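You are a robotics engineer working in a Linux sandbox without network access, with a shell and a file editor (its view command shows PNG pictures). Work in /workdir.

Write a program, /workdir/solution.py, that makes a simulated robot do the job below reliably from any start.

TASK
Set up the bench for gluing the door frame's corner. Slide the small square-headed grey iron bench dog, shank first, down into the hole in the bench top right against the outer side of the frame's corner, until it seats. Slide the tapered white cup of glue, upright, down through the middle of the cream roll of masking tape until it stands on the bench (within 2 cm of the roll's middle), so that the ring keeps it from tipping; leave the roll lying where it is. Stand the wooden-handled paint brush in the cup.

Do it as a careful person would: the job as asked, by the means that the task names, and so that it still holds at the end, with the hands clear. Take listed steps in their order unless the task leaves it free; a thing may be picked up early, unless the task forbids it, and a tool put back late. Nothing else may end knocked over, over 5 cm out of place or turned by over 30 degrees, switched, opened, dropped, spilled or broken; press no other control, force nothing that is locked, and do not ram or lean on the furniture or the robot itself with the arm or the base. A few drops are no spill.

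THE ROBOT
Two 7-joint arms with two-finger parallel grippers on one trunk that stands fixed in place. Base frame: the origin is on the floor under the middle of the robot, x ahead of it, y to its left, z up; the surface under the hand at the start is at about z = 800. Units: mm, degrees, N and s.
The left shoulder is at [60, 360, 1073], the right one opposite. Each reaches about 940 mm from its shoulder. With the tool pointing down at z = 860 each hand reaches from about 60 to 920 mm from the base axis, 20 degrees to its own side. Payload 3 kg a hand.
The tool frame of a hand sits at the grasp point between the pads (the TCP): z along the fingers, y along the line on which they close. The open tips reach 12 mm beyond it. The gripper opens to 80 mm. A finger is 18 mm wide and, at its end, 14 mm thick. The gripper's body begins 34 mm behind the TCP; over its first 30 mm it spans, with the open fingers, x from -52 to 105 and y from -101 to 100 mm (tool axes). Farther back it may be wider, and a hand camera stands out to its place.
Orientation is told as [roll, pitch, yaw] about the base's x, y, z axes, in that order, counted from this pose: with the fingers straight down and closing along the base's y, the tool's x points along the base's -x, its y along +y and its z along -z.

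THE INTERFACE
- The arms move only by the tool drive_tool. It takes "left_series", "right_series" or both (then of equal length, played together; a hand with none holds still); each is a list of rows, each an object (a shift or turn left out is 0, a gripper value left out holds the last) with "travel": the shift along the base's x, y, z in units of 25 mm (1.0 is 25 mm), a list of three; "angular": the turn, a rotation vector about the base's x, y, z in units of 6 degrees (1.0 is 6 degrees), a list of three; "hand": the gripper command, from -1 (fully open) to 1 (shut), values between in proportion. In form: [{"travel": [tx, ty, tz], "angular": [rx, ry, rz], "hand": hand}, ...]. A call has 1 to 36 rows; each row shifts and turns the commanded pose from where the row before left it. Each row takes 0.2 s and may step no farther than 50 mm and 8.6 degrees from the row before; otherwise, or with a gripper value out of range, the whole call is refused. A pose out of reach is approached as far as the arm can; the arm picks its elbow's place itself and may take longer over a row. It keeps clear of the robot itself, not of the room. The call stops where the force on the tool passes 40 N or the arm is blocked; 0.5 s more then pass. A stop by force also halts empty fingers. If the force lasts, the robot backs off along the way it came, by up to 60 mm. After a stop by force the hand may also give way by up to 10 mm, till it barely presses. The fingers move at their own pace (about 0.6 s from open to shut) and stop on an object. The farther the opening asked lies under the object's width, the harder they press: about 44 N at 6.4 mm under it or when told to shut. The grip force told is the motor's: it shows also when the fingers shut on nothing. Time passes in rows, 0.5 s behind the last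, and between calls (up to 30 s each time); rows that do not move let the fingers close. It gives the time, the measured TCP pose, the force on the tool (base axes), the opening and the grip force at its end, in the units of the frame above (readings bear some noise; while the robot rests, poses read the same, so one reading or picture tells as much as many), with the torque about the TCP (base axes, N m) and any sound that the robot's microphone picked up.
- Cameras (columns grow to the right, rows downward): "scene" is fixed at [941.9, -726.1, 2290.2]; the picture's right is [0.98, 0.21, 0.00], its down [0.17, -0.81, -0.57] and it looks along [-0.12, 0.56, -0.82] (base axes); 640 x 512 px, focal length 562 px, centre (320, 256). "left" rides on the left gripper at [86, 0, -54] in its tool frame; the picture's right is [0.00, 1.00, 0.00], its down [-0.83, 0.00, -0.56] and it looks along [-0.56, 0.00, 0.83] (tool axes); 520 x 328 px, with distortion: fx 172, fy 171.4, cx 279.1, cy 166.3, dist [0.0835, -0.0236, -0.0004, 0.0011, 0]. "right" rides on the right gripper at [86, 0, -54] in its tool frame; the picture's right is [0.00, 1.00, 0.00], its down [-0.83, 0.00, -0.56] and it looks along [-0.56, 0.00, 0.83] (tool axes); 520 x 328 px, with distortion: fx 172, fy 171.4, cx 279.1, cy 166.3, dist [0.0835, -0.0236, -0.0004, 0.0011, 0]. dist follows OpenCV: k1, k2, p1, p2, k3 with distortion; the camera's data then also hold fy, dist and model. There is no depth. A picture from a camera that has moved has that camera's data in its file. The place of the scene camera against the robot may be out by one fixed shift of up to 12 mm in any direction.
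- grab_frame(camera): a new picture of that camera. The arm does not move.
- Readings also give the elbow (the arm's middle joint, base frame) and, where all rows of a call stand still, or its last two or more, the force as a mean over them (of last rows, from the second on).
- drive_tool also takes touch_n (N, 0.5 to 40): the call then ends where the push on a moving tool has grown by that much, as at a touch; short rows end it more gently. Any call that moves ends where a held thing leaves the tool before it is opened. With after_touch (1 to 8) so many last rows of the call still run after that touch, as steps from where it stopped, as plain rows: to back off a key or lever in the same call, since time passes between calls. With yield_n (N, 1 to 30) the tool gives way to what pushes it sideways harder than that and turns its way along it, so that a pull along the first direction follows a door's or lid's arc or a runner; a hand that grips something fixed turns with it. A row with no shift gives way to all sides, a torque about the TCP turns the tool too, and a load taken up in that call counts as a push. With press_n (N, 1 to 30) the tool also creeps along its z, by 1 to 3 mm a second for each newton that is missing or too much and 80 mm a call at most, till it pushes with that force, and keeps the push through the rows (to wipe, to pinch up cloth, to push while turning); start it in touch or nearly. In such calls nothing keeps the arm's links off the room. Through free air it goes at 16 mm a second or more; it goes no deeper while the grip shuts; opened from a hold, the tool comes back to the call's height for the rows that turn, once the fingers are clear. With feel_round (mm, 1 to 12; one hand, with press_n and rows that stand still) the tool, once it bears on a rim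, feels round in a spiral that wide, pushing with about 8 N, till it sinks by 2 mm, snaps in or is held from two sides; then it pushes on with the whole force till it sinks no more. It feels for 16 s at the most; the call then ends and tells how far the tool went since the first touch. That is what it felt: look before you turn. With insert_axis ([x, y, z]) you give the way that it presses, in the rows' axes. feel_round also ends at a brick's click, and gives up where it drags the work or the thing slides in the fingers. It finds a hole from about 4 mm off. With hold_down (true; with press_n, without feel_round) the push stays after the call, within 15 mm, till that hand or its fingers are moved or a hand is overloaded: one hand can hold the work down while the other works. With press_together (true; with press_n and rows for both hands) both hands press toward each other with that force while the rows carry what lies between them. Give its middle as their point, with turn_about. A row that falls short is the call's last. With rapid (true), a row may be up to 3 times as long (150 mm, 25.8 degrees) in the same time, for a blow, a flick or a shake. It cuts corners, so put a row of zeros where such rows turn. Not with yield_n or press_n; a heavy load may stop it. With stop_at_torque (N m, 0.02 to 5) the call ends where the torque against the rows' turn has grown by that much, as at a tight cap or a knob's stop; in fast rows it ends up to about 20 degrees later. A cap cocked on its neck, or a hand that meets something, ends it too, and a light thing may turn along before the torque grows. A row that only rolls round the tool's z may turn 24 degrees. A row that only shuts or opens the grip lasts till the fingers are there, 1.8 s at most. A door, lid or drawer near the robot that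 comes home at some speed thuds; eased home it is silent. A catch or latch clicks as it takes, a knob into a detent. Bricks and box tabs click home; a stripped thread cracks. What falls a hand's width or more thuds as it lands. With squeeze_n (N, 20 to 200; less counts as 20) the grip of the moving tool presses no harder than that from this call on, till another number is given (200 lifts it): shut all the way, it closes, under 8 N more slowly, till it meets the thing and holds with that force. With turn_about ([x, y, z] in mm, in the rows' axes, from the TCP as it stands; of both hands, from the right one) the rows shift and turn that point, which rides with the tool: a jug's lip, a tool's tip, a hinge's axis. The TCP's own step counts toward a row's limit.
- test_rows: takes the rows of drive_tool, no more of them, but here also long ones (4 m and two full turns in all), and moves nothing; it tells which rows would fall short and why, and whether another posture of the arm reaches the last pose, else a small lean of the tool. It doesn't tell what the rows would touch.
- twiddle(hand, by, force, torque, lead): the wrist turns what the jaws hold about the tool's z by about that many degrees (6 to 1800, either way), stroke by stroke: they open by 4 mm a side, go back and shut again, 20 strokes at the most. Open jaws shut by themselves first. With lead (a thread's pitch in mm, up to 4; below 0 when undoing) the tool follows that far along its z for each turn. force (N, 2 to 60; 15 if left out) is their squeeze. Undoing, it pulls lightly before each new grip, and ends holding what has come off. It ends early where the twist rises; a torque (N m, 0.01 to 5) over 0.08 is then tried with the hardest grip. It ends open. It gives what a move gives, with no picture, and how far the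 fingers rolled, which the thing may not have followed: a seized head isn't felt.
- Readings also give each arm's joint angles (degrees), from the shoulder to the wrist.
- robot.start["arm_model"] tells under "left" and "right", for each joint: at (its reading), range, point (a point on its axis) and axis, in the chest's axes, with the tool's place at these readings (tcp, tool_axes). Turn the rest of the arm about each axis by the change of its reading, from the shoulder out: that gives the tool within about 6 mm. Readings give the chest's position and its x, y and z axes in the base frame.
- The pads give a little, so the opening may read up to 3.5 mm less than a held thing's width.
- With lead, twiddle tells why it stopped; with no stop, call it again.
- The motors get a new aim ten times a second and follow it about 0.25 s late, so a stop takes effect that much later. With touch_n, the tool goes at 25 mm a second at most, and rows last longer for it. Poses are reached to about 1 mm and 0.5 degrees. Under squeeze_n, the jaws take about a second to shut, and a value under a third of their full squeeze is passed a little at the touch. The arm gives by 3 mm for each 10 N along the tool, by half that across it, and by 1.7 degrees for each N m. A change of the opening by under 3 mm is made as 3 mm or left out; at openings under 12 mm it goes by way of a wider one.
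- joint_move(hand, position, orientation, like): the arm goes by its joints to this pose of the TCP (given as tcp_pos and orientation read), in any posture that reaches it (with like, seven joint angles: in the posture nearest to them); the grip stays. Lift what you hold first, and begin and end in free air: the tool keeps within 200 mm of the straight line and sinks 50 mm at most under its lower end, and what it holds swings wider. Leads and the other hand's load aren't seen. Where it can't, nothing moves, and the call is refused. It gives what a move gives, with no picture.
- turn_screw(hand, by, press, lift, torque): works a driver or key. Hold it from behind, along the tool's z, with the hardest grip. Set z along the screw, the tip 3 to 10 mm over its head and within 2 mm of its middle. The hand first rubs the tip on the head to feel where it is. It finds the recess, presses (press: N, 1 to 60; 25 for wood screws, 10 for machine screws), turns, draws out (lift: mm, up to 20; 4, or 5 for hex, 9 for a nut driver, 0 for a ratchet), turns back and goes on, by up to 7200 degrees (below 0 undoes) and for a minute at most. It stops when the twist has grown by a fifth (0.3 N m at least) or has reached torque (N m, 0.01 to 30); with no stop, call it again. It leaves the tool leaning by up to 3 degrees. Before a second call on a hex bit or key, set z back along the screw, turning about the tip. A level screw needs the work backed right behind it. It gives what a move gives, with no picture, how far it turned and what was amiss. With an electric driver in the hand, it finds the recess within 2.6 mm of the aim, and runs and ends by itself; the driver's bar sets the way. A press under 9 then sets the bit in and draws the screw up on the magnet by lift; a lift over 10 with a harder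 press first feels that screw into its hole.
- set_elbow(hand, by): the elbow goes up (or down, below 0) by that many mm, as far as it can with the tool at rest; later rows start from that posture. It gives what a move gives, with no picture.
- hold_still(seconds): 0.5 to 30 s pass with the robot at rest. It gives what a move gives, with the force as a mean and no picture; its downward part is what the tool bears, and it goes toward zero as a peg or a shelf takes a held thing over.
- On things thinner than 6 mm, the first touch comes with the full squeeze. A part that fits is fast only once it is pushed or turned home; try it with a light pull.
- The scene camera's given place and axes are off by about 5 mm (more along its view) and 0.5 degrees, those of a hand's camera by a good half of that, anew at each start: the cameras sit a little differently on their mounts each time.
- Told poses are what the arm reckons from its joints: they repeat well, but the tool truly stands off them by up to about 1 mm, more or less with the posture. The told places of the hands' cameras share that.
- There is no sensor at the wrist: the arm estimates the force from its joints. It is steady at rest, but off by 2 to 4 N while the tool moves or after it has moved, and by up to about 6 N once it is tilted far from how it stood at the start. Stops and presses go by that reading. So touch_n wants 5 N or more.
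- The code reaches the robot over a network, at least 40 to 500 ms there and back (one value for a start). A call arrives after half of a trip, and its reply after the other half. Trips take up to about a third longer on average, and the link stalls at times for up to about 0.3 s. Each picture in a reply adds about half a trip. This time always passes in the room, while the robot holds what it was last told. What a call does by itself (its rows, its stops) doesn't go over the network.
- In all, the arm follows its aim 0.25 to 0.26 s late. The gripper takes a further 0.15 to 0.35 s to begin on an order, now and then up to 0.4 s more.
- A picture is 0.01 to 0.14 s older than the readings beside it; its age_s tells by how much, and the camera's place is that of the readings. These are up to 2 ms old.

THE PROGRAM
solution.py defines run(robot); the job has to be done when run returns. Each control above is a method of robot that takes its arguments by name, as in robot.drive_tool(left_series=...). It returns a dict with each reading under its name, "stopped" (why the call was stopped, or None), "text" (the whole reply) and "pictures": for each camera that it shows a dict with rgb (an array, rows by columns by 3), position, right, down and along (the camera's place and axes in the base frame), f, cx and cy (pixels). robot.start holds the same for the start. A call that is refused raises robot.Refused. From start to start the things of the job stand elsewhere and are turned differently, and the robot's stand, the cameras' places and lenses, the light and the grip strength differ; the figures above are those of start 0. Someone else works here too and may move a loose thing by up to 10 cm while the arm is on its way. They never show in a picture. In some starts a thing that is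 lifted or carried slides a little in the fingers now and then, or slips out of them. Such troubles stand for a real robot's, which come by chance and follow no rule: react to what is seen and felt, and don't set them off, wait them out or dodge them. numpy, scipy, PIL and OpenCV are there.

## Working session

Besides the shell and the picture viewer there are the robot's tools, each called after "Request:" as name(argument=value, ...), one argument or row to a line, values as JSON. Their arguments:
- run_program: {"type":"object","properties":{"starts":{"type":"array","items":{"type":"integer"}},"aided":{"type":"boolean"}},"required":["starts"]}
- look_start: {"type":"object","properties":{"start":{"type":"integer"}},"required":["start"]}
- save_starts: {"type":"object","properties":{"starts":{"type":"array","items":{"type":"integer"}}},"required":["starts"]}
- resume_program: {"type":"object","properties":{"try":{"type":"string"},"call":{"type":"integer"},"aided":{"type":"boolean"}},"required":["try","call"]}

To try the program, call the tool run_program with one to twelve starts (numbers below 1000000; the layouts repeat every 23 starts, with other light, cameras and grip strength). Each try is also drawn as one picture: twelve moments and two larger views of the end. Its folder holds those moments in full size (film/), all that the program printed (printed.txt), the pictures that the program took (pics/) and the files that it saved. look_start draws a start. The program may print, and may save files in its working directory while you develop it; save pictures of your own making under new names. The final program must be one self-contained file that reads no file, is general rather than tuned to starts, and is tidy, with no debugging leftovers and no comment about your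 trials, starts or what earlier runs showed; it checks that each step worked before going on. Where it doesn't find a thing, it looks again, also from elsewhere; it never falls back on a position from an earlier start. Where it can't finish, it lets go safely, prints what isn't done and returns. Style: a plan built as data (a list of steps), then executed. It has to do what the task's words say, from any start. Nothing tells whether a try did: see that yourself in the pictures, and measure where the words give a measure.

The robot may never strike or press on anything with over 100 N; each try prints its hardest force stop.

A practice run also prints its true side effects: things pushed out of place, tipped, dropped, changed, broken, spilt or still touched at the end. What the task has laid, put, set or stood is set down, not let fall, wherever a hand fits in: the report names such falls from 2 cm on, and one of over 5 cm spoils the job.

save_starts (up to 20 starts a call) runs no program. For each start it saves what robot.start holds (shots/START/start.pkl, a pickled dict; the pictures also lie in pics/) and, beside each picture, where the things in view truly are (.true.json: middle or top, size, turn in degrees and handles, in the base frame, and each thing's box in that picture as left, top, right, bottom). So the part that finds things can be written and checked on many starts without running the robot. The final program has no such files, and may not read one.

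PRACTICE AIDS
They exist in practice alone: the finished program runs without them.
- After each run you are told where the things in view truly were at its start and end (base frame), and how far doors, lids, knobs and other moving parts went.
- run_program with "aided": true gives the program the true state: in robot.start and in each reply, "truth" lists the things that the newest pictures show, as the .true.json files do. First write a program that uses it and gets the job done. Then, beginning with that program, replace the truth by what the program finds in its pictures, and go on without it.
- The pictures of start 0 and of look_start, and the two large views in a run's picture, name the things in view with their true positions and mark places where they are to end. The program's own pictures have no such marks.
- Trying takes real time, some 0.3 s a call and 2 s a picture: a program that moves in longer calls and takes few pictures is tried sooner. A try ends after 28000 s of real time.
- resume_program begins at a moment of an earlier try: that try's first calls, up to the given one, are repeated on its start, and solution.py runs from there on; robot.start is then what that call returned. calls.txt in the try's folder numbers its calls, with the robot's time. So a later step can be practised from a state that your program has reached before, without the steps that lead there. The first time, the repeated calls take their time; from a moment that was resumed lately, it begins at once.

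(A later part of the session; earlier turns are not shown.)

```bash
cd /workdir; cat dev/parts/15_things.py dev/parts/20_arm.py
```

```text
# ---------------------------------------------------------------- the things on the bench

def patch(x, y, z, length, width):
    """Some points on a level surface of a thing."""
    return np.array([(x + a * length / 2, y + b * width / 2, z) for a in (-1, 0, 1) for b in (-1, 0, 1)])


def colour_at(view, points):
    return np.median(view.colours(points), 0)


def lighter(view, points, than):
    return lightness(colour_at(view, points)) - lightness(colour_at(view, than))


def against_bench(view, points):
    """How much lighter the points are than most of the picture."""
    return lightness(colour_at(view, points)) - np.log(np.median(view.colour[:200:4, ::4]) + 5)


def is_frame(view, pose):
    brink, side = (pose(patch(FRAME_NEAR + x, 0, FRAME_TOP, 3, 140)) for x in (7, -6))
    return lighter(view, brink, side) > 0.15 and lighter(view, brink, pose(patch(60, 0, FRAME_TOP, 20, 140))) > -0.2


def is_iron(face, surround):
    def test(view, pose):
        colours = view.colours(pose(face))
        light = lightness(colours)
        return (light.std() < 0.09 and warmth(colours.mean(0)) < 0.42 and 55 < colours.mean() < 200
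                and light.mean() > np.percentile(lightness(view.colours(pose(surround.points))), 20) + 0.15)
    return test


def is_white_cup(view, pose):
    wall = pose(circle(33, 45).points)
    return warmth(colour_at(view, wall)) < 0.36 and against_bench(view, wall) > -0.2


def is_dark_pot(view, pose):
    return against_bench(view, pose(circle(25, 60).points)) < -0.3


def is_cream_roll(view, pose):
    return lighter(view, pose(circle(49, 25).points), pose(circle(72, 25).points)) > 0.25


def is_wooden_handle(view, pose):
    handle = pose(np.r_[patch(-35, 0, 14, 40, 12), patch(35, 0, 14, 24, 16)])
    return (min(lighter(view, handle, pose(patch(-10, y, 11, 70, 6))) for y in (-27, 27)) > 0.05
            and lighter(view, handle, pose(patch(120, 0, 12, 24, 24))) > 0.4)


def round_block(radius, top):
    return Block((0, 0), (0, 0), radius, top)


# The frame's corner has its origin in the dog hole, with x toward the frame.
FRAME_NEAR, FRAME_FAR, FRAME_END, FRAME_TOP = 16.0, 152.0, 88.0, 44.0
CORNER = Shape("frame", Block((FRAME_NEAR, -900), (700, FRAME_END), 0, FRAME_TOP),
               (polyline([(FRAME_NEAR, -200), (FRAME_NEAR, FRAME_END)], FRAME_TOP, 5),
                polyline([(FRAME_NEAR, FRAME_END), (FRAME_FAR, FRAME_END)], FRAME_TOP, 5), square(21.5, 0)),
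               range(-8, 9, 2), is_frame)

SHANK = 40.0
DOG = Shape("bench dog", Block((-14, -14), (14, 14), 0, 75), (square(27.7, 74.7),),
            range(-45, 45, 6), is_iron(patch(0, 0, 75, 16, 16), square(38, 75)), step=1.5)
LYING_DOG = Shape("bench dog", Block((-17.5, -14), (57.5, 14), 0, 28),
                  (rectangle(-17.5, 17.2, 27.7, 27.5), rectangle(17.5, 57.5, 19.2, 23.3)),
                  range(0, 360, 8), is_iron(patch(0, 0, 28, 20, 16), rectangle(-24, 64, 40, 28)))
UPTURNED_DOG = Shape("bench dog", DOG.block, (square(19.2, 74.7), square(27.7, 34.7)),
                     range(-45, 45, 6), is_iron(patch(0, 0, 75, 10, 10), square(27, 75)), step=1.5)

CUP_FLOOR = 7.0
CUP = Shape("cup", round_block(39, 75), (circle(38.4, 75.5),), has_its_colours=is_white_cup, tolerance=2.0)
ROLL = Shape("tape roll", round_block(56, 25), (circle(55.9, 25), circle(37.7, 25)), has_its_colours=is_cream_roll)
POT = Shape("water pot", round_block(40, 95), (circle(34.5, 95),), has_its_colours=is_dark_pot, tolerance=2.0)

# The brush has its origin under the handle's waist, with x toward the bristles.
BRUSH_SIDE = np.array([(-73, 0), (-70, 7.2), (-65, 11.5), (-58, 14), (-48, 15), (-39, 15.2), (-28, 14.6), (-13, 12.2),
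                       (-1, 10.5), (8, 10.1), (17, 11.9), (27, 16.5), (39, 21.2), (55, 24), (94, 24.7)])
BRUSH_TIP = np.array([148.0, 0.0, 8.5])
BRUSH = Shape("brush", Block((-73, -25), (148, 25), 0, 17),
              (polyline(np.r_[BRUSH_SIDE[::-1], BRUSH_SIDE[1:] * (1, -1)], 11, 4),),
              range(0, 360, 4), is_wooden_handle, step=3.0, tolerance=1.3)

SEATED_DOG = replace(DOG, block=replace(DOG.block, top=75 - SHANK), outlines=(square(27.7, 74.7 - SHANK),))
ROLL_ROUND_CUP = replace(ROLL, outlines=ROLL.outlines[:1])
BRUSH_HANDLE = replace(BRUSH, outlines=(polyline(np.r_[BRUSH_SIDE[-2::-1], BRUSH_SIDE[1:-1] * (1, -1)], 8.5, 4),),
                       tolerance=2.5)
STANDING_BRUSH = Shape("brush", round_block(75, 230))

SHAPES = {"tape roll": (ROLL,), "cup": (CUP,), "water pot": (POT,), "brush": (BRUSH,),
          "bench dog": (DOG, LYING_DOG, UPTURNED_DOG)}


@dataclass(eq=False)
class Grip:
    """A way to hold a thing: the tool in the thing's frame, the jaws' opening before they shut and after."""
    tool: Pose
    opening: float
    width: float
    cost: float = 0.0


def grip_from_above(x, z, yaw, lean, width, cost=0.0):
    return Grip(Pose(np.array([x, 0.0, z]), pointing(yaw, lean)), min(width + 26, 78), width, cost)


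def pinch_of_wall(side, lean):
    return Grip(Pose(np.array([0, 35.5 * side, 60.0]), turn(-8 * side * X) @ pointing(0, lean)), 30, 4, abs(lean) / 60)


# The grips by which a thing can be put where it belongs, or tipped over on the way there.
GRIPS = {
    DOG: [grip_from_above(0, 66, 0, lean, 28, abs(lean - 12) / 60) for lean in (12, 0)],
    LYING_DOG: [grip_from_above(0, 17, 180, 45, 28), grip_from_above(0, 17, 0, -15, 28, 0.3)],
    UPTURNED_DOG: [grip_from_above(-3, 52, 0, -45, 19), grip_from_above(-3, 52, 180, 75, 19, 0.3)],
    CUP: [pinch_of_wall(side, lean) for side in (1, -1) for lean in (0, 20, -20)],
    BRUSH: [grip_from_above(0, 15, 180, 15, 23), grip_from_above(0, 14.5, 180, 5, 23, 0.1),
            grip_from_above(0, 14.5, 0, -10, 23, 0.3)],
}
# Further grips, good only for shifting a thing to a freer spot.
SHIFTING_GRIPS = {
    LYING_DOG: [grip_from_above(x, z, yaw, 0, width, x / 100)
                for x, z, width in ((5, 20, 28), (30, 18, 19)) for yaw in (0, 180)],
    UPTURNED_DOG: [grip_from_above(0, 66, 0, 0, 19)],
    BRUSH: [grip_from_above(x, 14.5, yaw, 0, width, 0.3) for x, width in ((-38, 30), (75, 50)) for yaw in (0, 180)],
}
# The turns about the vertical after which a thing looks the same.
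SYMMETRY = {DOG: range(0, 360, 90), UPTURNED_DOG: range(0, 360, 90), CUP: range(0, 360, 30)}
# ---------------------------------------------------------------- arms

class Joints:
    """An arm's kinematics, for choosing postures that are well inside the joints' ranges."""

    EASY = np.array([0.0, 0.0, 0.0, 120.0, 0.0, 60.0, -45.0])
    PULL = np.array([0.5, 0.15, 0.5, 0.05, 0.15, 0.05, 0.03])

    def __init__(self, start, side):
        model = start["arm_model"][side]
        chest = Pose(np.array(start["chest position"]), np.array(start["chest axes"]).T)
        self.zero = np.array(model["at"])
        self.low, self.high = np.array(model["range"]).T
        self.points = chest(model["point"])
        self.axes = np.array(model["axis"]) @ chest.R.T
        self.axes /= norm(self.axes)[:, None]
        self.tool = chest @ Pose(np.array(model["tcp"]), np.array(model["tool_axes"]).T)

    def forward(self, angles):
        link = Pose(np.zeros(3), np.eye(3))
        points, axes = [], []
        for R, point, axis in zip(turn(self.axes * (angles - self.zero)[:, None]), self.points, self.axes):
            points.append(link(point))
            axes.append(link.R @ axis)
            link = link @ Pose(point - R @ point, R)
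        return link @ self.tool, np.array(points), np.array(axes)

    def solve(self, goal, angles):
        """Joint angles near the given ones that put the tool at the goal, or None."""
        low, high = self.low + 6, self.high - 6
        for round_ in range(40):
            tool, points, axes = self.forward(angles)
            error = np.r_[(goal.p - tool.p) / 300, np.radians(turn_between(tool.R, goal.R))]
            if round_ >= 12 and norm(error) < 0.003:
                return angles if points[3, 2] > BENCH + 330 else None
            jacobian = np.r_[np.cross(axes, tool.p - points).T / 300, axes.T]
            freedom = np.clip(np.minimum(angles - low, high - angles) / 15, 0.02, 1)
            inverse = (jacobian * freedom).T @ np.linalg.inv((jacobian * freedom) @ jacobian.T + 1e-3 * np.eye(6))
            step = inverse @ error
            if round_ < 12:
                step += (np.eye(7) - inverse @ jacobian) @ (self.PULL * np.radians(self.EASY - angles))
            angles = np.clip(angles + np.degrees(step) * min(1, 0.5 / np.abs(step).max()), low, high)
        return None

    def strain(self, angles):
        """0 for an easy posture; more near a joint's end, with the arm stretched or the wrist straight."""
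        if angles is None:
            return np.inf
        room = np.r_[np.minimum(angles - self.low, self.high - angles), angles[3] - 30, angles[5] + 10]
        return np.sum(np.maximum(1 - room / 25, 0) ** 2) + ((angles[0] - angles[2]) / 200) ** 2

    def strain_along(self, poses, angles):
        worst = 0.0
        for pose in poses:
            before, angles = angles, self.solve(pose, angles)
            if angles is None or np.abs(angles - before).max() > 70:
                return np.inf
            worst = max(worst, self.strain(angles))
        return worst

    def posture(self, goal):
        found = [self.solve(goal, np.r_[self.EASY[:6], roll]) for roll in (-45.0, -160.0, 70.0)]
        return min(found, key=self.strain)


class Arm:
    """One arm with its gripper and camera. Both arms share the dict of the newest readings."""

    def __init__(self, robot, side, readings):
        self.robot, self.side, self.readings = robot, side, readings
        self.joints = Joints(robot.start, side)
        self.mount_error = np.zeros(6)
        picture = robot.start["pictures"][side]
        self.mount = self.pose.inverse() @ View(picture, self.mount_error, self.pose, self.opening).camera

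    def read(self, name):
        return np.array(self.readings[f"{self.side}_{name}"], float)

    @property
    def pose(self):
        return Pose(self.read("tcp_pos"),
                    Rotation.from_euler("xyz", self.read("orientation"), degrees=True).as_matrix() @ TOOL_DOWN)

    @property
    def opening(self):
        return float(self.read("grip_width"))

    def drive(self, rows, **options):
        """Play rows; tell why they were stopped, if they were."""
        for first in range(0, len(rows), 36):
            self.readings.update(self.robot.drive_tool(**{f"{self.side}_series": rows[first:first + 36]}, **options))
            if self.readings["stopped"]:
                break
        return self.readings["stopped"]

    def rows(self, poses, speed, spin):
        rows, last = [], self.pose
        for pose in poses:
            shift, rotation = pose.p - last.p, turn_between(last.R, pose.R)
            count = int(np.ceil(max(norm(shift) / speed, norm(rotation) / spin, 0.01) / 0.2))
            rows += [{"travel": (shift / count / 25).tolist(), "angular": (rotation / count / 6).tolist()}] * count
            last = pose
        return rows

    def move(self, *poses, speed=150, spin=40, opening=None):
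        """Go through the poses on straight lines, in free air."""
        rows = self.rows(poses, speed, spin)
        if opening is not None:
            rows[0] = dict(rows[0], hand=1 - opening / 40)
        stopped = self.drive(rows)
        if stopped:
            raise Setback(f"the {self.side} hand was {stopped}")
        if norm(self.pose.p - poses[-1].p) > 6 or norm(turn_between(self.pose.R, poses[-1].R)) > 4:
            raise Setback(f"the {self.side} hand fell short of its goal")

    def feel(self, pose, speed=20, force=6):
        """Go toward the pose until something is touched; tell whether it was."""
        return bool(self.drive(self.rows([pose], speed, 10), touch_n=force))

    def grip(self, opening):
        self.drive([{"hand": 1 - opening / 40}])

    def rise(self, height):
        if self.pose.p[2] < height - 3:
            self.move(self.pose.at_height(height))

    def travel(self, goal, angles, safe_height):
        """Take the empty hand to the goal from above, into the posture given."""
        if np.abs(angles - self.read("joint angles")).max() < 35:
            height = max(self.pose.p[2], goal.p[2], safe_height)
            self.move(self.pose.at_height(height), goal.at_height(height), goal)
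            return
        self.rise(safe_height + 90)
        above = goal.at_height(max(goal.p[2], safe_height + 90))
        orientation = Rotation.from_matrix(above.R @ TOOL_DOWN).as_euler("xyz", degrees=True)
        self.readings.update(self.robot.joint_move(hand=self.side, position=above.p.tolist(),
                                                   orientation=orientation.tolist(), like=angles.tolist()))
        self.move(goal)

    def viewpoint(self, target, yaw, lean, distance):
        """The tool pose from which the camera has the target in its open view."""
        camera = Pose(np.zeros(3), pointing(yaw, lean)) @ self.mount
        return Pose(target - camera(distance * np.array([0, -0.14, 0.99])), pointing(yaw, lean))

    def look(self):
        self.readings.update(self.robot.hold_still(seconds=0.5))
        picture = self.robot.grab_frame(camera=self.side)["pictures"][self.side]
        return View(picture, self.mount_error, self.pose, self.opening)
```

```bash
cd /workdir; cat dev/parts/25_plan.py; cat dev/hooks.py
```

```text
# ---------------------------------------------------------------- room on the bench, and ways across it

def hand_points(opening):
    """Points on the outside of the fingers, the gripper, its camera and the wrist, in tool axes."""
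    def box(xs, ys, zs):
        return [(x, side * y, z) for x in xs for y in ys for z in zs for side in (-1, 1)]
    jaw = opening / 2
    return np.array(box((-9, 9), (jaw, jaw + 14), (12, -5)) + box((-9, 9), (jaw + 26,), (-28,))
                    + box((-22, 22), (12, 42, 72, 102), (-34,)) + box((-52, 78, 108), (15,), (-50, -85))
                    + box((-45, 45), (15, 45), (-110, -180, -260)))


@dataclass(eq=False)
class Target:
    """Where a thing is to go: its foot (in its own frame) onto a point, after it is tipped about its y axis."""
    point: np.ndarray
    foot: np.ndarray = (0, 0, 0)
    tip: float = 0.0
    square_with: float = None
    approach: np.ndarray = (0, 0, 0)
    cost: float = 0.0

    def swings(self, yaw):
        """The turns about the vertical that may be made on the way."""
        if self.square_with is None:
            return range(-240, 241, 30) if self.tip else range(-120, 121, 30)
        return wrap(4 * (self.square_with - yaw)) / 4 + np.arange(-180, 181, 90)


@dataclass(eq=False)
class Transfer:
    """One way to take a thing from where it is to a target."""
    thing: Sighting
    grip: Grip
    target: Target
    swing: float
    arm: Arm = None
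    angles: np.ndarray = None

    @property
    def pick(self):
        return self.thing.pose @ self.grip.tool

    def turned(self, share):
        """The thing's orientation after a share of the way."""
        return turn(share * self.swing * Z) @ self.thing.pose.R @ turn(share * self.target.tip * Y)

    @property
    def goal(self):
        return Pose(self.target.point - self.turned(1) @ self.target.foot, self.turned(1))

    @property
    def place(self):
        return self.goal @ self.grip.tool


@dataclass
class Holding:
    """The transfer under way, and the route by which the thing was carried."""
    transfer: Transfer
    trail: list


class Bench:
    """What has been seen on the bench, by name."""

    CLEARANCE = 28.0

    def __init__(self):
        self.things = {}

    def note(self, sighting):
        self.things[sighting.shape.name] = sighting
        return sighting

    def around(self, points, but=None):
        """For each thing: how far the points are from it sideways, and the height of its top."""
        return [(thing.shape.block.sideways(thing.pose.inverse()(points)), BENCH + thing.shape.block.top)
                for name, thing in self.things.items() if name != but]

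    def gap(self, points, but=None):
        return min((np.maximum(side, points[..., 2] - top).min() for side, top in self.around(points, but)),
                   default=np.inf)

    def crowding(self, points, but):
        """The cost of having these points so near other things."""
        gap = self.gap(points, but)
        return np.inf if gap < -3 else max(1 - gap / 25, 0) ** 2

    def safe_height(self):
        """A height at which the empty hand passes over everything."""
        return BENCH + 35 + max([95] + [thing.shape.block.top for thing in self.things.values()])

    def route(self, transfer):
        """The tool's poses from over the pick to over the place: round other things, else over them."""
        grip, name = transfer.grip, transfer.thing.shape.name
        load = grip.tool.inverse()(transfer.thing.shape.block.points())
        points = np.r_[load, hand_points(grip.width)]
        start, end = transfer.pick.p * (1, 1, 0), (transfer.place.p + transfer.target.approach) * (1, 1, 0)
        shares = np.linspace(0, 1, 15)
        orientations = np.array([transfer.turned(min(share / 0.72, 1)) @ grip.tool.R for share in shares])
        aside = heading(bearing(end - start) + 90) * np.sin(np.pi * shares)[:, None]
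        routes = []
        for bow in (0, 40, -40, 80, -80, 140, -140):
            track = start + shares[:, None] * (end - start) + bow * aside
            cloud = track[:, None] + points @ orientations.transpose(0, 2, 1)
            floor, nearness = np.full(cloud.shape[:2], BENCH), 0
            for side, top in self.around(cloud, name):
                floor[side < min(12, side[0, :len(load)].min() - 2)] = top
                nearness += np.maximum(60 - side[:, :len(load)].min(1), 0).mean()
            heights = (floor - cloud[..., 2]).max(1) + self.CLEARANCE
            heights = np.maximum(heights, np.r_[heights[1:], 0])
            heights = np.minimum(np.maximum.accumulate(heights), np.maximum.accumulate(heights[::-1])[::-1])
            cost = norm(np.diff(track, axis=0)).sum() + 4 * heights.mean() + 3 * nearness
            routes.append((cost, [Pose(p + z * Z, R) for p, z, R in zip(track, heights, orientations)]))
        return min(routes, key=lambda route: route[0])[1]

    def transfers(self, thing, grips, targets):
        """The transfers for which the hand has room at both ends, with their costs, the cheapest first."""
        options = []
        for yaw in SYMMETRY.get(thing.shape, [0]):
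            alike = replace(thing, pose=slid(thing.pose, (0, 0, yaw)))
            for grip in grips:
                hand = hand_points(grip.opening)
                at_pick = grip.cost + self.crowding((alike.pose @ grip.tool)(hand), thing.shape.name)
                for target in targets if at_pick < np.inf else ():
                    for swing in target.swings(alike.yaw):
                        transfer = Transfer(alike, grip, target, swing)
                        at_place = target.cost + self.crowding(transfer.place(hand), thing.shape.name)
                        options.append((at_pick + at_place + abs(swing) / 500, transfer))
        return sorted((option for option in options if option[0] < np.inf), key=lambda option: option[0])

    def best_transfer(self, thing, grips, targets, arms):
        """The transfer with most room and least strain for one of the arms, or None."""
        best, lowest, postures = None, 2.0, {}
        for cost, transfer in self.transfers(thing, grips, targets):
            for rank, arm in enumerate(arms):
                if cost + 0.3 * rank > lowest - 0.1:
                    continue
                key = (arm.side, transfer.thing.yaw, transfer.grip)
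                if key not in postures:
                    postures[key] = arm.joints.posture(transfer.pick)
                total = cost + 0.3 * rank + arm.joints.strain(postures[key])
                if total < lowest and total + arm.joints.strain(arm.joints.posture(transfer.place)) < lowest:
                    total += arm.joints.strain_along(self.route(transfer) + [transfer.place], postures[key])
                    if total < lowest:
                        best, lowest = replace(transfer, arm=arm, angles=postures[key]), total
        return best

    def free_spots(self, thing, foot, tip, least):
        """Targets in the open middle of the bench, at least so far from the thing."""
        hole = self.things["frame"].pose.p
        spots = [np.array([x, hole[1] + y, BENCH]) for x in (440, 490) for y in range(-270, 420, 45)]
        targets = [Target(spot, foot, tip, cost=norm(spot - thing.pose.p) / 600
                          + max(1 - self.gap(spot[None], thing.shape.name) / 150, 0) * 3)
                   for spot in spots if norm(spot - thing.pose.p) >= least]
        return sorted(targets, key=lambda target: target.cost)[:4]


# ======== development hooks
import pickle as _pk, time as _tm, traceback as _tb
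np.set_printoptions(precision=1, suppress=True, linewidth=200)
_LOG = []; _T = {}; _J = []
_NAMES = {"bench dog": "iron bench dog", "cup": "glue cup", "tape roll": "masking tape", "brush": "paint brush", "frame": "dog hole", "water pot": "brush water pot"}
def _truth():
    for o in _J[0].left.readings.get("truth") or []: _T[o["name"]] = o
def _t(name):
    _truth(); o = _T.get(_NAMES.get(name, name))
    return None if o is None else np.array(o.get("centre", o.get("top")), float)
def _say(*a): print(f"[{_J[0].left.readings['time_s']:.0f}]", *a)
def _sh(shape): return next((k for k, v in globals().items() if v is shape), shape.name)
def _desc(s):
    if s is None: return "None"
    t = _t(s.shape.name); m = s.pose.p if s.shape is CORNER else s.middle
    return f"{_sh(s.shape)} {m[:2]} yaw {s.yaw:.0f} sup {s.support:.2f}" + ("" if t is None else f" err {m[:2] - t[:2]}")
def _wrap(cls, name, after=None, before=None):
    f = getattr(cls, name)
    def g(self, *a, **k):
        if before: before(self, *a, **k)
        t0 = _tm.process_time(); r = f(self, *a, **k)
        if after: after(self, r, _tm.process_time() - t0, *a, **k)
        return r
    setattr(cls, name, g)
_vi = View.__init__
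def _vinit(self, picture, *a):
    _vi(self, picture, *a); self.pic = dict(picture)
View.__init__ = _vinit
def _looked(arm, v, dt):
    import sys
    _truth(); tags = [f.name for f in _tb.extract_stack() if f.name not in ("g", "_looked", "<listcomp>")][-3:]
    _LOG.append(dict(pic=v.pic, side=arm.side, tag="/".join(tags), p=v.tool.p, R=v.tool.R, w=arm.opening, truth=dict(_T), err=arm.mount_error.copy(), t=arm.readings["time_s"], things={k: (_sh(s.shape), s.pose.p, s.pose.R) for k, s in _J[0].bench.things.items()}))
_wrap(Arm, "look", _looked)
_wrap(Job, "__init__", lambda j, *a: _J.append(j))
_wrap(Job, "calibrate", lambda j, r, dt, arm, *a: _say("cal", arm.side, _desc(r), arm.mount_error))
_wrap(Job, "confirm", lambda j, r, dt, g: _say("confirm", _desc(r), f"#{len(_LOG) - 1}"))
_wrap(Job, "survey", lambda j, r, dt: _say("survey", "; ".join(f"{_sh(s.shape)}{s.middle[:2].round()}" for s in j.bench.things.values())))
def _tr(b, r, dt, *a):
    _say("plan", None if r is None else f"{r.arm.side} grip {(GRIPS[r.thing.shape] + SHIFTING_GRIPS.get(r.thing.shape, [])).index(r.grip)} yaw {r.thing.yaw:.0f} swing {r.swing:.0f} tip {r.target.tip} to {r.target.point} q {r.angles.round()}", f"{dt:.1f}s")
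_wrap(Bench, "best_transfer", _tr)
def _held(tr):
    t = _t(tr.thing.shape.name)
    if t is None: return ""
    b = tr.thing.shape.block; pose = tr.arm.pose @ tr.grip.tool.inverse()
    return f"held err {pose(np.r_[np.add(b.low, b.high), b.top] / 2) - t} tilt {_T[_NAMES[tr.thing.shape.name]].get('tilt')}"
_wrap(Job, "pick_up", lambda j, r, dt, tr: _say("picked", f"w {tr.arm.opening:.1f} f {tr.arm.read('grip_force'):.0f} sup {tr.thing.support:.2f}", _held(tr), f"#{len(_LOG) - 1}"))
_wrap(Job, "carry", lambda j, r, dt, tr: _say("carried", _held(tr), tr.arm.read("joint angles").round()))
_wrap(Job, "regard_load", lambda j, r, dt, tr, v: _say("regarded", _held(tr), f"#{len(_LOG) - 1}"))
_wrap(Job, "lower", lambda j, r, dt, tr, s: _say("lowered", f"dz {tr.arm.pose.p[2] - tr.place.p[2]:.1f}", tr.arm.read("ft_force"), _held(tr)))
def _drove(arm, r, dt, rows, **o):
    if "feel_round" in o: _say("feel_round", arm.readings["text"][:260].replace("\n", " "), arm.pose.p)
    elif r and "as much as" not in r: _say("STOP", arm.pose.p, r[:70])
_wrap(Arm, "drive", _drove)
for _s in PLAN:
    if _s.is_done:
        def _mk(f):
            def g(job):
                r = f(job); _say(f.__name__, r, f"#{len(_LOG) - 1}"); return r
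            return g
        _s.is_done = _mk(_s.is_done)
_run = run
def run(robot):
    try: _run(robot)
    finally:
        _truth(); _pk.dump(_LOG, open("data.pkl", "wb"))
        for n in ("iron bench dog", "glue cup", "paint brush"):
            if n in _T: print(n, _T[n]["centre"], "tilt", _T[n]["tilt"], end="; ")
```

```bash
cd /workdir; cat dev/parts/30_task.py
```

```text
# ---------------------------------------------------------------- the job

PARKED = {"left": Pose(np.array([380.0, 680.0, 1150.0]), pointing(45)),
          "right": Pose(np.array([380.0, -600.0, 1150.0]), pointing(-40))}
# Where to look over the bench from: the arm, the tool's x and y, and its lean. The first five make up the survey.
LOOKOUTS = [("right", 520, -330, 15), ("right", 520, -60, 15), ("left", 500, 100, 15), ("left", 500, 420, 15),
            ("left", 720, 330, 0), ("left", 400, 250, 25), ("right", 400, -150, 25), ("right", 400, -450, 25),
            ("left", 420, 540, 25), ("left", 740, 100, 0), ("left", 700, 540, 0)]


class Job:
    def __init__(self, robot):
        readings = dict(robot.start)
        self.left, self.right = (Arm(robot, side, readings) for side in ("left", "right"))
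        self.bench = Bench()
        self.calibrated = []
        self.holding = None

    # ------------------------------------------------------------ looking

    def go(self, arm, poses):
        """Take the empty hand to the first of the poses that it reaches with ease; the other one makes room."""
        self.park(self.left if arm is self.right else self.right)
        options = []
        for pose in poses:
            angles = arm.joints.posture(pose)
            options.append((arm.joints.strain(angles), pose, angles))
            if options[-1][0] < 0.2:
                break
        _, pose, angles = min(options, key=lambda option: option[0])
        if angles is None:
            raise Setback(f"the {arm.side} hand cannot reach there")
        arm.travel(pose, angles, self.bench.safe_height())

    def park(self, arm):
        if norm(arm.pose.p - PARKED[arm.side].p) > 10:
            arm.travel(PARKED[arm.side], arm.joints.posture(PARKED[arm.side]), self.bench.safe_height())

    def look_at(self, arm, point, distance, yaw=0, leans=(0, 15, 30, -15, 45, -30)):
        poses = (arm.viewpoint(point, yaw + extra, lean, distance) for extra in (0, -25, 25) for lean in leans)
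        self.go(arm, (pose.at_height(max(pose.p[2], self.bench.safe_height())) for pose in poses))
        return arm.look()

    def look_out(self, side, x, y, lean):
        arm = getattr(self, side)
        self.go(arm, [Pose(np.array([x, y, max(BENCH + 280, self.bench.safe_height())]), pointing(0, lean))])
        return arm.look()

    def plausible(self, view, name):
        """What may be the named thing in the view: not what would stand where another thing does."""
        return [one for one in sightings(view, SHAPES[name]) if self.bench.gap(one.middle[None] * (1, 1, 0), name) > 5]

    def take_stock(self, view, names):
        """Note the things not yet seen, and those that have been moved."""
        for name in names:
            known = self.bench.things.get(name)
            for one in self.plausible(view, name)[:1]:
                if one.support > 0.6 and (known is None or 15 < one.apart(known) < 130):
                    self.bench.note(one)

    def arms_for(self, thing):
        """Both arms, the one better placed for the thing first."""
        if thing.middle[1] < (250 if thing.shape.name == "bench dog" else -250):
            return self.right, self.left
        return self.left, self.right

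    def confirm(self, guess):
        """Look closely from one side and the other until two pictures in a row agree on the thing, or give None."""
        name, before, misses = guess.shape.name, None, 0
        for shift in (-55, 55, 0, -55, 55):
            arm = self.arms_for(guess)[0]
            view = self.look_at(arm, guess.middle + shift * Y, 260 if name == "brush" else 200)
            found = [one for one in sightings(view, SHAPES[name]) if one.apart(guess) < 220]
            agreed = [refine([before[0], view], one.shape, one.pose) for one in found if before
                      and any(other.shape is one.shape and one.apart(other) < 5 for other in before[1])]
            agreed = [one for one in agreed if one.support > 0.55]
            if agreed:
                self.take_stock(view, {"cup", "tape roll"} - {name})
                return self.bench.note(max(agreed, key=lambda one: one.support))
            misses += not found
            if misses == 2:
                break
            if found:
                before, guess = (view, found), found[0]
        return None

    def find(self, name):
        """Find a thing where it was last seen, else anywhere on the bench."""
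        last = self.bench.things.get(name)
        if last and (found := self.confirm(last)):
            return found
        near = last.middle[:2] if last else np.array([600, 0])
        for lookout in sorted(LOOKOUTS, key=lambda lookout: norm(near - lookout[1:3])):
            for guess in self.plausible(self.look_out(*lookout), name)[:2]:
                if found := self.confirm(guess):
                    return found
        raise Lost(f"the {name} is nowhere to be seen")

    def calibrate(self, arm, corner, views):
        """Measure the frame's corner and how the arm's camera sits on its mount, from several sides at once."""
        def place(values):
            for view in views:
                view.mount_error = values[3:]
            return slid(corner.pose, values)

        views = views + [self.look_at(arm, corner.pose.p + 20 * Y, 210, yaw, (-10, 0, -25)) for yaw in (-45, 0, 45)]
        values, support = fit(views, CORNER, place, np.array([10, 10, 1, 3, 3, 4, 0.3, 0.3, 0.3]), (10, 6, 3, 2))
        if support < 0.6:
            raise Setback(f"the {arm.side} camera's pictures of the frame's corner do not agree")
        arm.mount_error = values[3:]
        self.calibrated.append(arm)
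        return Sighting(CORNER, place(values), support)

    # ------------------------------------------------------------ handling

    def pick_up(self, transfer):
        """Grip the thing, after a look from just above it and another with the fingers round it."""
        arm, grip, shape = transfer.arm, transfer.grip, transfer.thing.shape
        self.park(self.left if arm is self.right else self.right)
        hover = transfer.pick.at_height(max(transfer.pick.p[2], BENCH + shape.block.top, BENCH + 45) + 40)
        arm.travel(hover, transfer.angles, self.bench.safe_height())
        arm.grip(grip.opening)
        seen = refine([arm.look()], shape, transfer.thing.pose, (8, 5, 3))
        if seen.support < 0.4 or seen.apart(transfer.thing) > 6:
            raise Setback(f"the {shape.name} has moved")
        transfer.thing = seen
        arm.move(transfer.pick.at_height(hover.p[2]))
        arm.feel(transfer.pick, speed=25)
        if arm.pose.p[2] > transfer.pick.p[2] + 4:
            raise Setback(f"the hand met something on its way down to the {shape.name}")
        seen = refine([arm.look()], shape, transfer.thing.pose, (12, 8, 5, 3))
        if seen.support < 0.25 or seen.apart(transfer.thing) > 6:
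            raise Setback(f"the {shape.name} is not between the fingers")
        transfer.grip = replace(grip, tool=transfer.thing.pose.inverse() @ arm.pose)
        arm.grip(0)
        self.holding = Holding(transfer, [])
        self.check_hold()

    def has_hold(self):
        transfer = self.holding.transfer
        return abs(transfer.arm.opening - transfer.grip.width) < min(4, 0.6 * transfer.grip.width)

    def check_hold(self):
        if not self.has_hold():
            raise Setback(f"the {self.holding.transfer.thing.shape.name} is not in the fingers")

    def carry(self, transfer):
        self.holding.trail = self.bench.route(transfer)
        transfer.arm.move(*self.holding.trail, speed=110, spin=35)
        self.check_hold()

    def regard_load(self, transfer, view):
        """Allow for how the thing has slid in the fingers."""
        def place(values):
            return view.tool @ Pose(values[:3], turn((pitch + values[3]) * Y)) @ transfer.grip.tool.inverse()

        fits = []
        for pitch in (0, -5, 5, -10, 10):
            values, support = fit([view], transfer.thing.shape, place, np.array([3, 1, 2, 3]), (10, 6, 3))
            fits.append((support - abs(pitch + values[3]) / 100, place(values)))
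        support, pose = max(fits, key=lambda one: one[0])
        if support > 0.35:
            transfer.grip = replace(transfer.grip, tool=pose.inverse() @ view.tool)

    def lower(self, transfer, slack):
        """Take the held thing straight down until it rests, which has to be within slack of its target's height."""
        arm, place = transfer.arm, transfer.place
        arm.move(place.at_height(arm.pose.p[2]), speed=60)
        if not arm.feel(place.shifted(7 * Z)):
            arm.feel(place.shifted(-slack * Z), speed=6)
        self.check_hold()
        if arm.pose.p[2] > place.p[2] + slack:
            raise Setback(f"the {transfer.thing.shape.name} met something on its way down")

    def let_go(self, arm, opening):
        arm.grip(opening)
        self.holding = None

    def shift(self, transfer, rests_as):
        """Put a thing down on a free spot."""
        self.pick_up(transfer)
        self.carry(transfer)
        self.lower(transfer, 8)
        self.let_go(transfer.arm, transfer.grip.opening)
        rest = transfer.goal if rests_as is transfer.thing.shape else on_bench(*transfer.target.point[:2])
        self.bench.note(Sighting(rests_as, rest))
        transfer.arm.rise(self.bench.safe_height())

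    def make_way(self, thing, targets):
        """A transfer of the thing to one of the targets; failing one, shift it to a freer spot and give None."""
        arms = self.arms_for(thing)
        transfer = self.bench.best_transfer(thing, GRIPS[thing.shape], targets, arms)
        if transfer is None:
            grips = GRIPS[thing.shape] + SHIFTING_GRIPS.get(thing.shape, [])
            interim = self.bench.best_transfer(thing, grips, self.bench.free_spots(thing, (0, 0, 0), 0, 50), arms)
            if interim is None:
                raise Setback(f"no hand can get at the {thing.shape.name}")
            self.shift(interim, thing.shape)
        return transfer

    def recover(self):
        """After a setback: put back what is still held, and take the hands up."""
        if self.holding:
            transfer, trail = self.holding.transfer, self.holding.trail
            arm = transfer.arm
            arm.drive([{}] * 4)
            if self.has_hold() and trail:
                reached = int(np.argmin([norm((pose.p - arm.pose.p)[:2]) for pose in trail]))
                arm.drive(arm.rows([arm.pose.at_height(trail[reached].p[2])] + trail[reached::-1], 110, 35))
                arm.feel(transfer.pick.shifted(-5 * Z), speed=12)
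            elif trail:
                self.bench.note(replace(transfer.thing, pose=on_bench(*arm.pose.p[:2], transfer.thing.yaw)))
            self.let_go(arm, transfer.grip.opening)
        for arm in (self.left, self.right):
            arm.rise(self.bench.safe_height())

    # ------------------------------------------------------------ the steps

    def measure_corner(self):
        for lookout in LOOKOUTS[1:2] + LOOKOUTS[:1] + LOOKOUTS[6:8]:
            view = self.look_out(*lookout)
            for corner in sightings(view, [CORNER], 0.65)[:1]:
                self.bench.note(self.calibrate(self.right, corner, [view]))
                self.calibrate(self.left, self.bench.things["frame"], [])
                return
        raise Setback("the frame's corner with the dog hole is not to be seen")

    def corner_is_measured(self):
        return self.left in self.calibrated

    def survey(self):
        for lookout in LOOKOUTS[4::-1]:
            view = self.look_out(*lookout)
            self.take_stock(view, [name for name in SHAPES if name not in self.bench.things])
            if lookout is LOOKOUTS[0] and (blue := blue_thing(view)):
                self.bench.note(blue)

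    def seat_dog(self):
        dog = self.find("bench dog")
        if dog.shape is not DOG:
            foot, rests_as = ((57.5, 0, 14), DOG) if dog.shape is LYING_DOG else ((14, 0, 17.5), LYING_DOG)
            if transfer := self.make_way(dog, self.bench.free_spots(dog, foot, 90, 0)):
                self.shift(transfer, rests_as)
            return False
        corner = self.bench.things["frame"]
        hole = Target(corner.pose.p - SHANK * Z, square_with=corner.yaw, approach=corner.pose.R @ (-30 * X))
        transfer = self.make_way(dog, [hole])
        if transfer is None:
            return False
        self.pick_up(transfer)
        self.carry(transfer)
        arm, seat = transfer.arm, transfer.place
        over_hole = seat.shifted((SHANK + 7) * Z)
        arm.move(over_hole.shifted(hole.approach), over_hole, speed=50)
        arm.move(over_hole)
        if not arm.feel(seat.shifted((SHANK - 6) * Z), speed=8):
            arm.feel(seat.shifted(2 * Z))
        if arm.pose.p[2] > seat.p[2] + 6:
            arm.drive([{}] * 5, press_n=10, feel_round=6, insert_axis=[0, 0, -1])
        if arm.pose.p[2] < seat.p[2] + SHANK - 8:
            arm.feel(arm.pose.at_height(seat.p[2] - 6), speed=8, force=10)
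        self.check_hold()
        if arm.pose.p[2] > seat.p[2] + 6:
            raise Setback("the bench dog did not go down into the hole")
        self.let_go(arm, transfer.grip.opening)
        arm.rise(self.bench.safe_height())
        return True

    def dog_is_seated(self):
        corner = self.bench.things["frame"]
        views = [self.look_at(self.right, corner.pose.p + 35 * Z, 170, yaw, (0, -15)) for yaw in (-30, 30)]
        dog = refine(views, SEATED_DOG, corner.pose)
        if dog.support < 0.6 or norm(dog.pose.p - corner.pose.p) > 3:
            return False
        self.bench.note(dog)
        return True

    def stand_cup(self):
        roll = self.find("tape roll")
        transfer = self.make_way(self.find("cup"), [Target(roll.pose.p)])
        if transfer is None:
            return False
        self.pick_up(transfer)
        self.carry(transfer)
        arm = transfer.arm
        for _ in range(5):
            view = arm.look()
            found = [refine([view], ROLL, roll.pose)]
            if found[0].support < 0.4:
                found = [one for one in sightings(view, [ROLL], 0.4) if one.apart(roll) < 140]
            if not found:
                raise Setback("the tape roll is no longer below the cup")
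            moved, roll = found[0].apart(roll), self.bench.note(found[0])
            transfer.target = Target(roll.pose.p)
            if moved < 4:
                break
            arm.move(transfer.place.at_height(arm.pose.p[2]), speed=80)
        self.regard_load(transfer, view)
        self.lower(transfer, 8)
        self.let_go(arm, 24)
        self.bench.note(Sighting(CUP, roll.pose))
        arm.rise(self.bench.safe_height())
        return True

    def cup_in_roll(self, views):
        """Whether the views show the cup standing on the bench in the middle of the roll."""
        cup = refine(views, CUP, self.bench.things["cup"].pose, (8, 5, 3))
        roll = refine(views, ROLL_ROUND_CUP, cup.pose, (8, 5, 3))
        if cup.support < 0.55 or roll.support < 0.4 or cup.apart(roll) > 12:
            return False
        self.bench.note(cup)
        self.bench.note(replace(roll, shape=ROLL))
        return True

    def cup_stands(self):
        if not {"cup", "tape roll"} <= set(self.bench.things):
            return False
        middle = self.bench.things["cup"].middle
        return self.cup_in_roll([self.look_at(self.left, middle + shift * Y, 210) for shift in (-55, 55)])

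    def stand_brush(self):
        brush = self.find("brush")
        floor = self.bench.things["cup"].pose.p + CUP_FLOOR * Z
        transfer = self.make_way(brush, [Target(floor, BRUSH_TIP, tip=90)])
        if transfer is None:
            return False
        self.pick_up(transfer)
        self.carry(transfer)
        arm = transfer.arm
        self.regard_load(transfer, arm.look())
        self.lower(transfer, 14)
        back = -heading(bearing(arm.pose.R @ Z))
        tip = (arm.pose @ transfer.grip.tool.inverse())(BRUSH_TIP)
        lean = Pose(tip + Z, turn(11 * np.cross(Z, back))) @ Pose(-tip, np.eye(3))
        arm.feel(lean @ arm.pose)
        self.let_go(arm, 60)
        self.bench.note(Sighting(STANDING_BRUSH, self.bench.things["cup"].pose))
        arm.move(arm.pose.shifted(30 * back), speed=40)
        arm.move(arm.pose.shifted(60 * back + 30 * Z), speed=100)
        arm.rise(self.bench.safe_height())
        return True

    def brush_stands(self):
        cup, known = self.bench.things["cup"], self.bench.things.get("brush")
        self.bench.note(Sighting(STANDING_BRUSH, cup.pose))
        views = [self.look_at(self.left, cup.pose.p + 90 * Z + shift * Y, 300) for shift in (-90, 90)]
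        upright = turn(90 * Y)

        def place(values):
            R = turn((yaw + values[0]) * Z) @ turn(values[1] * X + (15 + values[2]) * Y) @ upright
            return Pose(cup.pose.p + (values[3], values[4], CUP_FLOOR) - R @ BRUSH_TIP, R)

        supports = []
        for yaw in range(0, 360, 15):
            supports.append(fit(views, BRUSH_HANDLE, place, np.array([8, 4, 4, 4, 4]), (8, 4, 2))[1])
        if max(supports) > 0.6:
            return self.cup_in_roll(views)
        del self.bench.things["brush"]
        if known:
            self.bench.note(known if known.shape is BRUSH else Sighting(BRUSH, cup.pose))
        self.cup_in_roll(views)
        return False

    def clear_hands(self):
        for arm in (self.left, self.right):
            self.park(arm)


@dataclass
class Step:
    """A part of the job: what it is, how to have a go at it, how to see that it is done, and how often to try."""
    text: str
    act: Callable
    is_done: Callable = None
    tries: int = 3


PLAN = [
    Step("find the dog hole at the frame's corner", Job.measure_corner),
    Step("look over the bench", Job.survey),
    Step("seat the bench dog in the hole", Job.seat_dog, Job.dog_is_seated, tries=30),
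    Step("stand the cup in the tape roll", Job.stand_cup, Job.cup_stands, tries=8),
    Step("stand the brush in the cup", Job.stand_brush, Job.brush_stands, tries=25),
    Step("take the hands clear", Job.clear_hands),
]


def carry_out(job, step, troubles):
    """Try a step until it is seen to be done; tell whether it is."""
    for _ in range(step.tries):
        try:
            if step.act(job) is not False and (step.is_done is None or step.is_done(job)):
                return True
        except troubles as trouble:
            print(f"{step.text}: {trouble}")
            with suppress(*troubles):
                job.recover()
            if isinstance(trouble, Lost):
                with suppress(*troubles):
                    return step.is_done(job)
                return False
    return False


def run(robot):
    job, troubles = Job(robot), (Setback, robot.Refused)
    for number, step in enumerate(PLAN):
        if not carry_out(job, step, troubles):
            with suppress(*troubles):
                job.clear_hands()
            print("Not done: " + "; ".join(step.text for step in PLAN[number:-1] or PLAN[-1:]) + ".")
            return
    print("Done: the dog is seated, the cup stands in the roll and the brush in the cup.")
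```

View /workdir/start0/pics/000_scene.png

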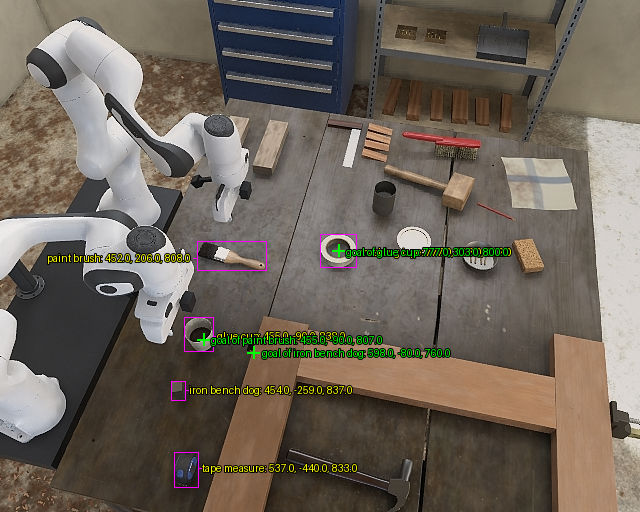

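```bash
cd /workdir; cat dev/plantest.py dev/lib.py dev/ds.py dev/summ.py; ls runs | tail -5; ls runs/014_start46
```

```text
from lib import *
import pickle,sys
np.set_printoptions(precision=0,suppress=True,linewidth=200)
class Rb: pass
for s in ds.runs():
    rb=Rb(); rb.start=pickle.load(open(f'../shots/{s%23}/start.pkl','rb')); job=Job(rb); D=ds.load(s); t0=D[5]['truth']; t=D[-1]['truth']; b=job.bench
    hole=on_bench(*T(D[-1],'dog hole')[:2]); b.note(Sighting(CORNER,hole))
    def P(o,back=0): return on_bench(*o['centre'][:2],o['yaw'])@Pose(-back*X,np.eye(3))
    dog=b.note(Sighting(DOG,P(t0['iron bench dog']))); cup=b.note(Sighting(CUP,on_bench(*t['glue cup']['centre'][:2]))); roll=b.note(Sighting(ROLL,P(t['masking tape']))); br=b.note(Sighting(BRUSH,P(t['paint brush'],39)))
    b.note(Sighting(POT,hole.shifted([292,600,0]))); b.note(blue_thing(V(D[0])))
    def go(th,tg,grips=None):
        t=time.time(); grips=grips or GRIPS[th.shape]; r=b.best_transfer(th,grips,tg,job.arms_for(th)); dt=time.time()-t
        if r is None: print(f'   {th.shape.name} NONE {dt:.1f}s',end=''); return
        ro=b.route(r); st=r.arm.joints.strain_along(ro+[r.place],r.angles)
        print(f'   {th.shape.name[-5:]} {r.arm.side[0]} g{grips.index(r.grip)} y{bearing(r.pick.R@-X):.0f} sw{r.swing:.0f} st{r.arm.joints.strain(r.angles):.1f}/{st:.1f} h{max(p.p[2] for p in ro)-r.pick.p[2]:.0f} {dt:.1f}s',end=''); return r
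    print(s%23,end='')
    go(dog,[Target(hole.p-40*Z,square_with=0,approach=-30*X)]); b.note(Sighting(SEATED_DOG,hole))
    go(cup,[Target(roll.pose.p)]); b.note(Sighting(CUP,roll.pose))
    if not go(br,[Target(roll.pose.p+7*Z,BRUSH_TIP,tip=90)]): go(br,b.free_spots(br,(0,0,0),0,50),GRIPS[BRUSH]+SHIFTING_GRIPS[BRUSH])
    print()
import os,time
_d=os.path.dirname(os.path.abspath(__file__))
exec(''.join(open(f'{_d}/parts/{n}').read() for n in sorted(os.listdir(_d+'/parts')) if n.endswith('.py')))
import ds
from geo import mont,save
def V(r,err=None): return View(r['pic'],np.zeros(6) if err is None else err,Pose(r['p'],r['R']),r['w'])
def draw(view,items,k=1):
    im=cv2.resize((view.colour*(0.6+0.4*view.clear[...,None])).astype(np.uint8),None,fx=k,fy=k,interpolation=cv2.INTER_CUBIC)
    for shape,pose in items:
        for u,v in view.pixels(pose(shape.points)): cv2.circle(im,(int((u+.5)*k),int((v+.5)*k)),0 if k<2 else 1,(0,255,0),-1)
    return im
def T(r,n):
    o=r['truth'][n]; return np.array(o.get('centre',o.get('top')),float)
import pickle,glob,re,numpy as np
def runs():
    out={}
    for d in sorted(glob.glob('/workdir/runs/01[234]_start*')):
        out[int(re.search(r'start(\d+)',d).group(1))]=d
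    return dict(sorted(out.items()))
def load(s): return pickle.load(open(runs()[s]+'/data.pkl','rb'))
def shots(tag,side=None):
    for s in runs():
        for i,r in enumerate(load(s)):
            if r['tag']==tag and (side is None or r['side']==side): yield s,i,r
import json,pickle,sys
for s in range(23):
    t=json.load(open(f'shots/{s}/pics/000_scene.true.json'))['things']
    st=pickle.load(open(f'shots/{s}/start.pkl','rb'))
    print('==',s,'L',st['left_tcp_pos'],st['left_orientation'],'R',st['right_tcp_pos'],st['right_orientation'],'chest',st['chest position'],'cam',st['pictures']['scene']['position'],st['pictures']['scene']['f'])
    for o in t:
        print('   ',o['name'],o.get('centre',o.get('top')),o['size'],o['yaw'],o.get('tilt'),o.get('foot_top_z'),o.get('handles',''))
014_start42
014_start43
014_start44
014_start45
014_start46
calls.txt
data.pkl
film
film.png
pics
printed.txt
solution.py
```

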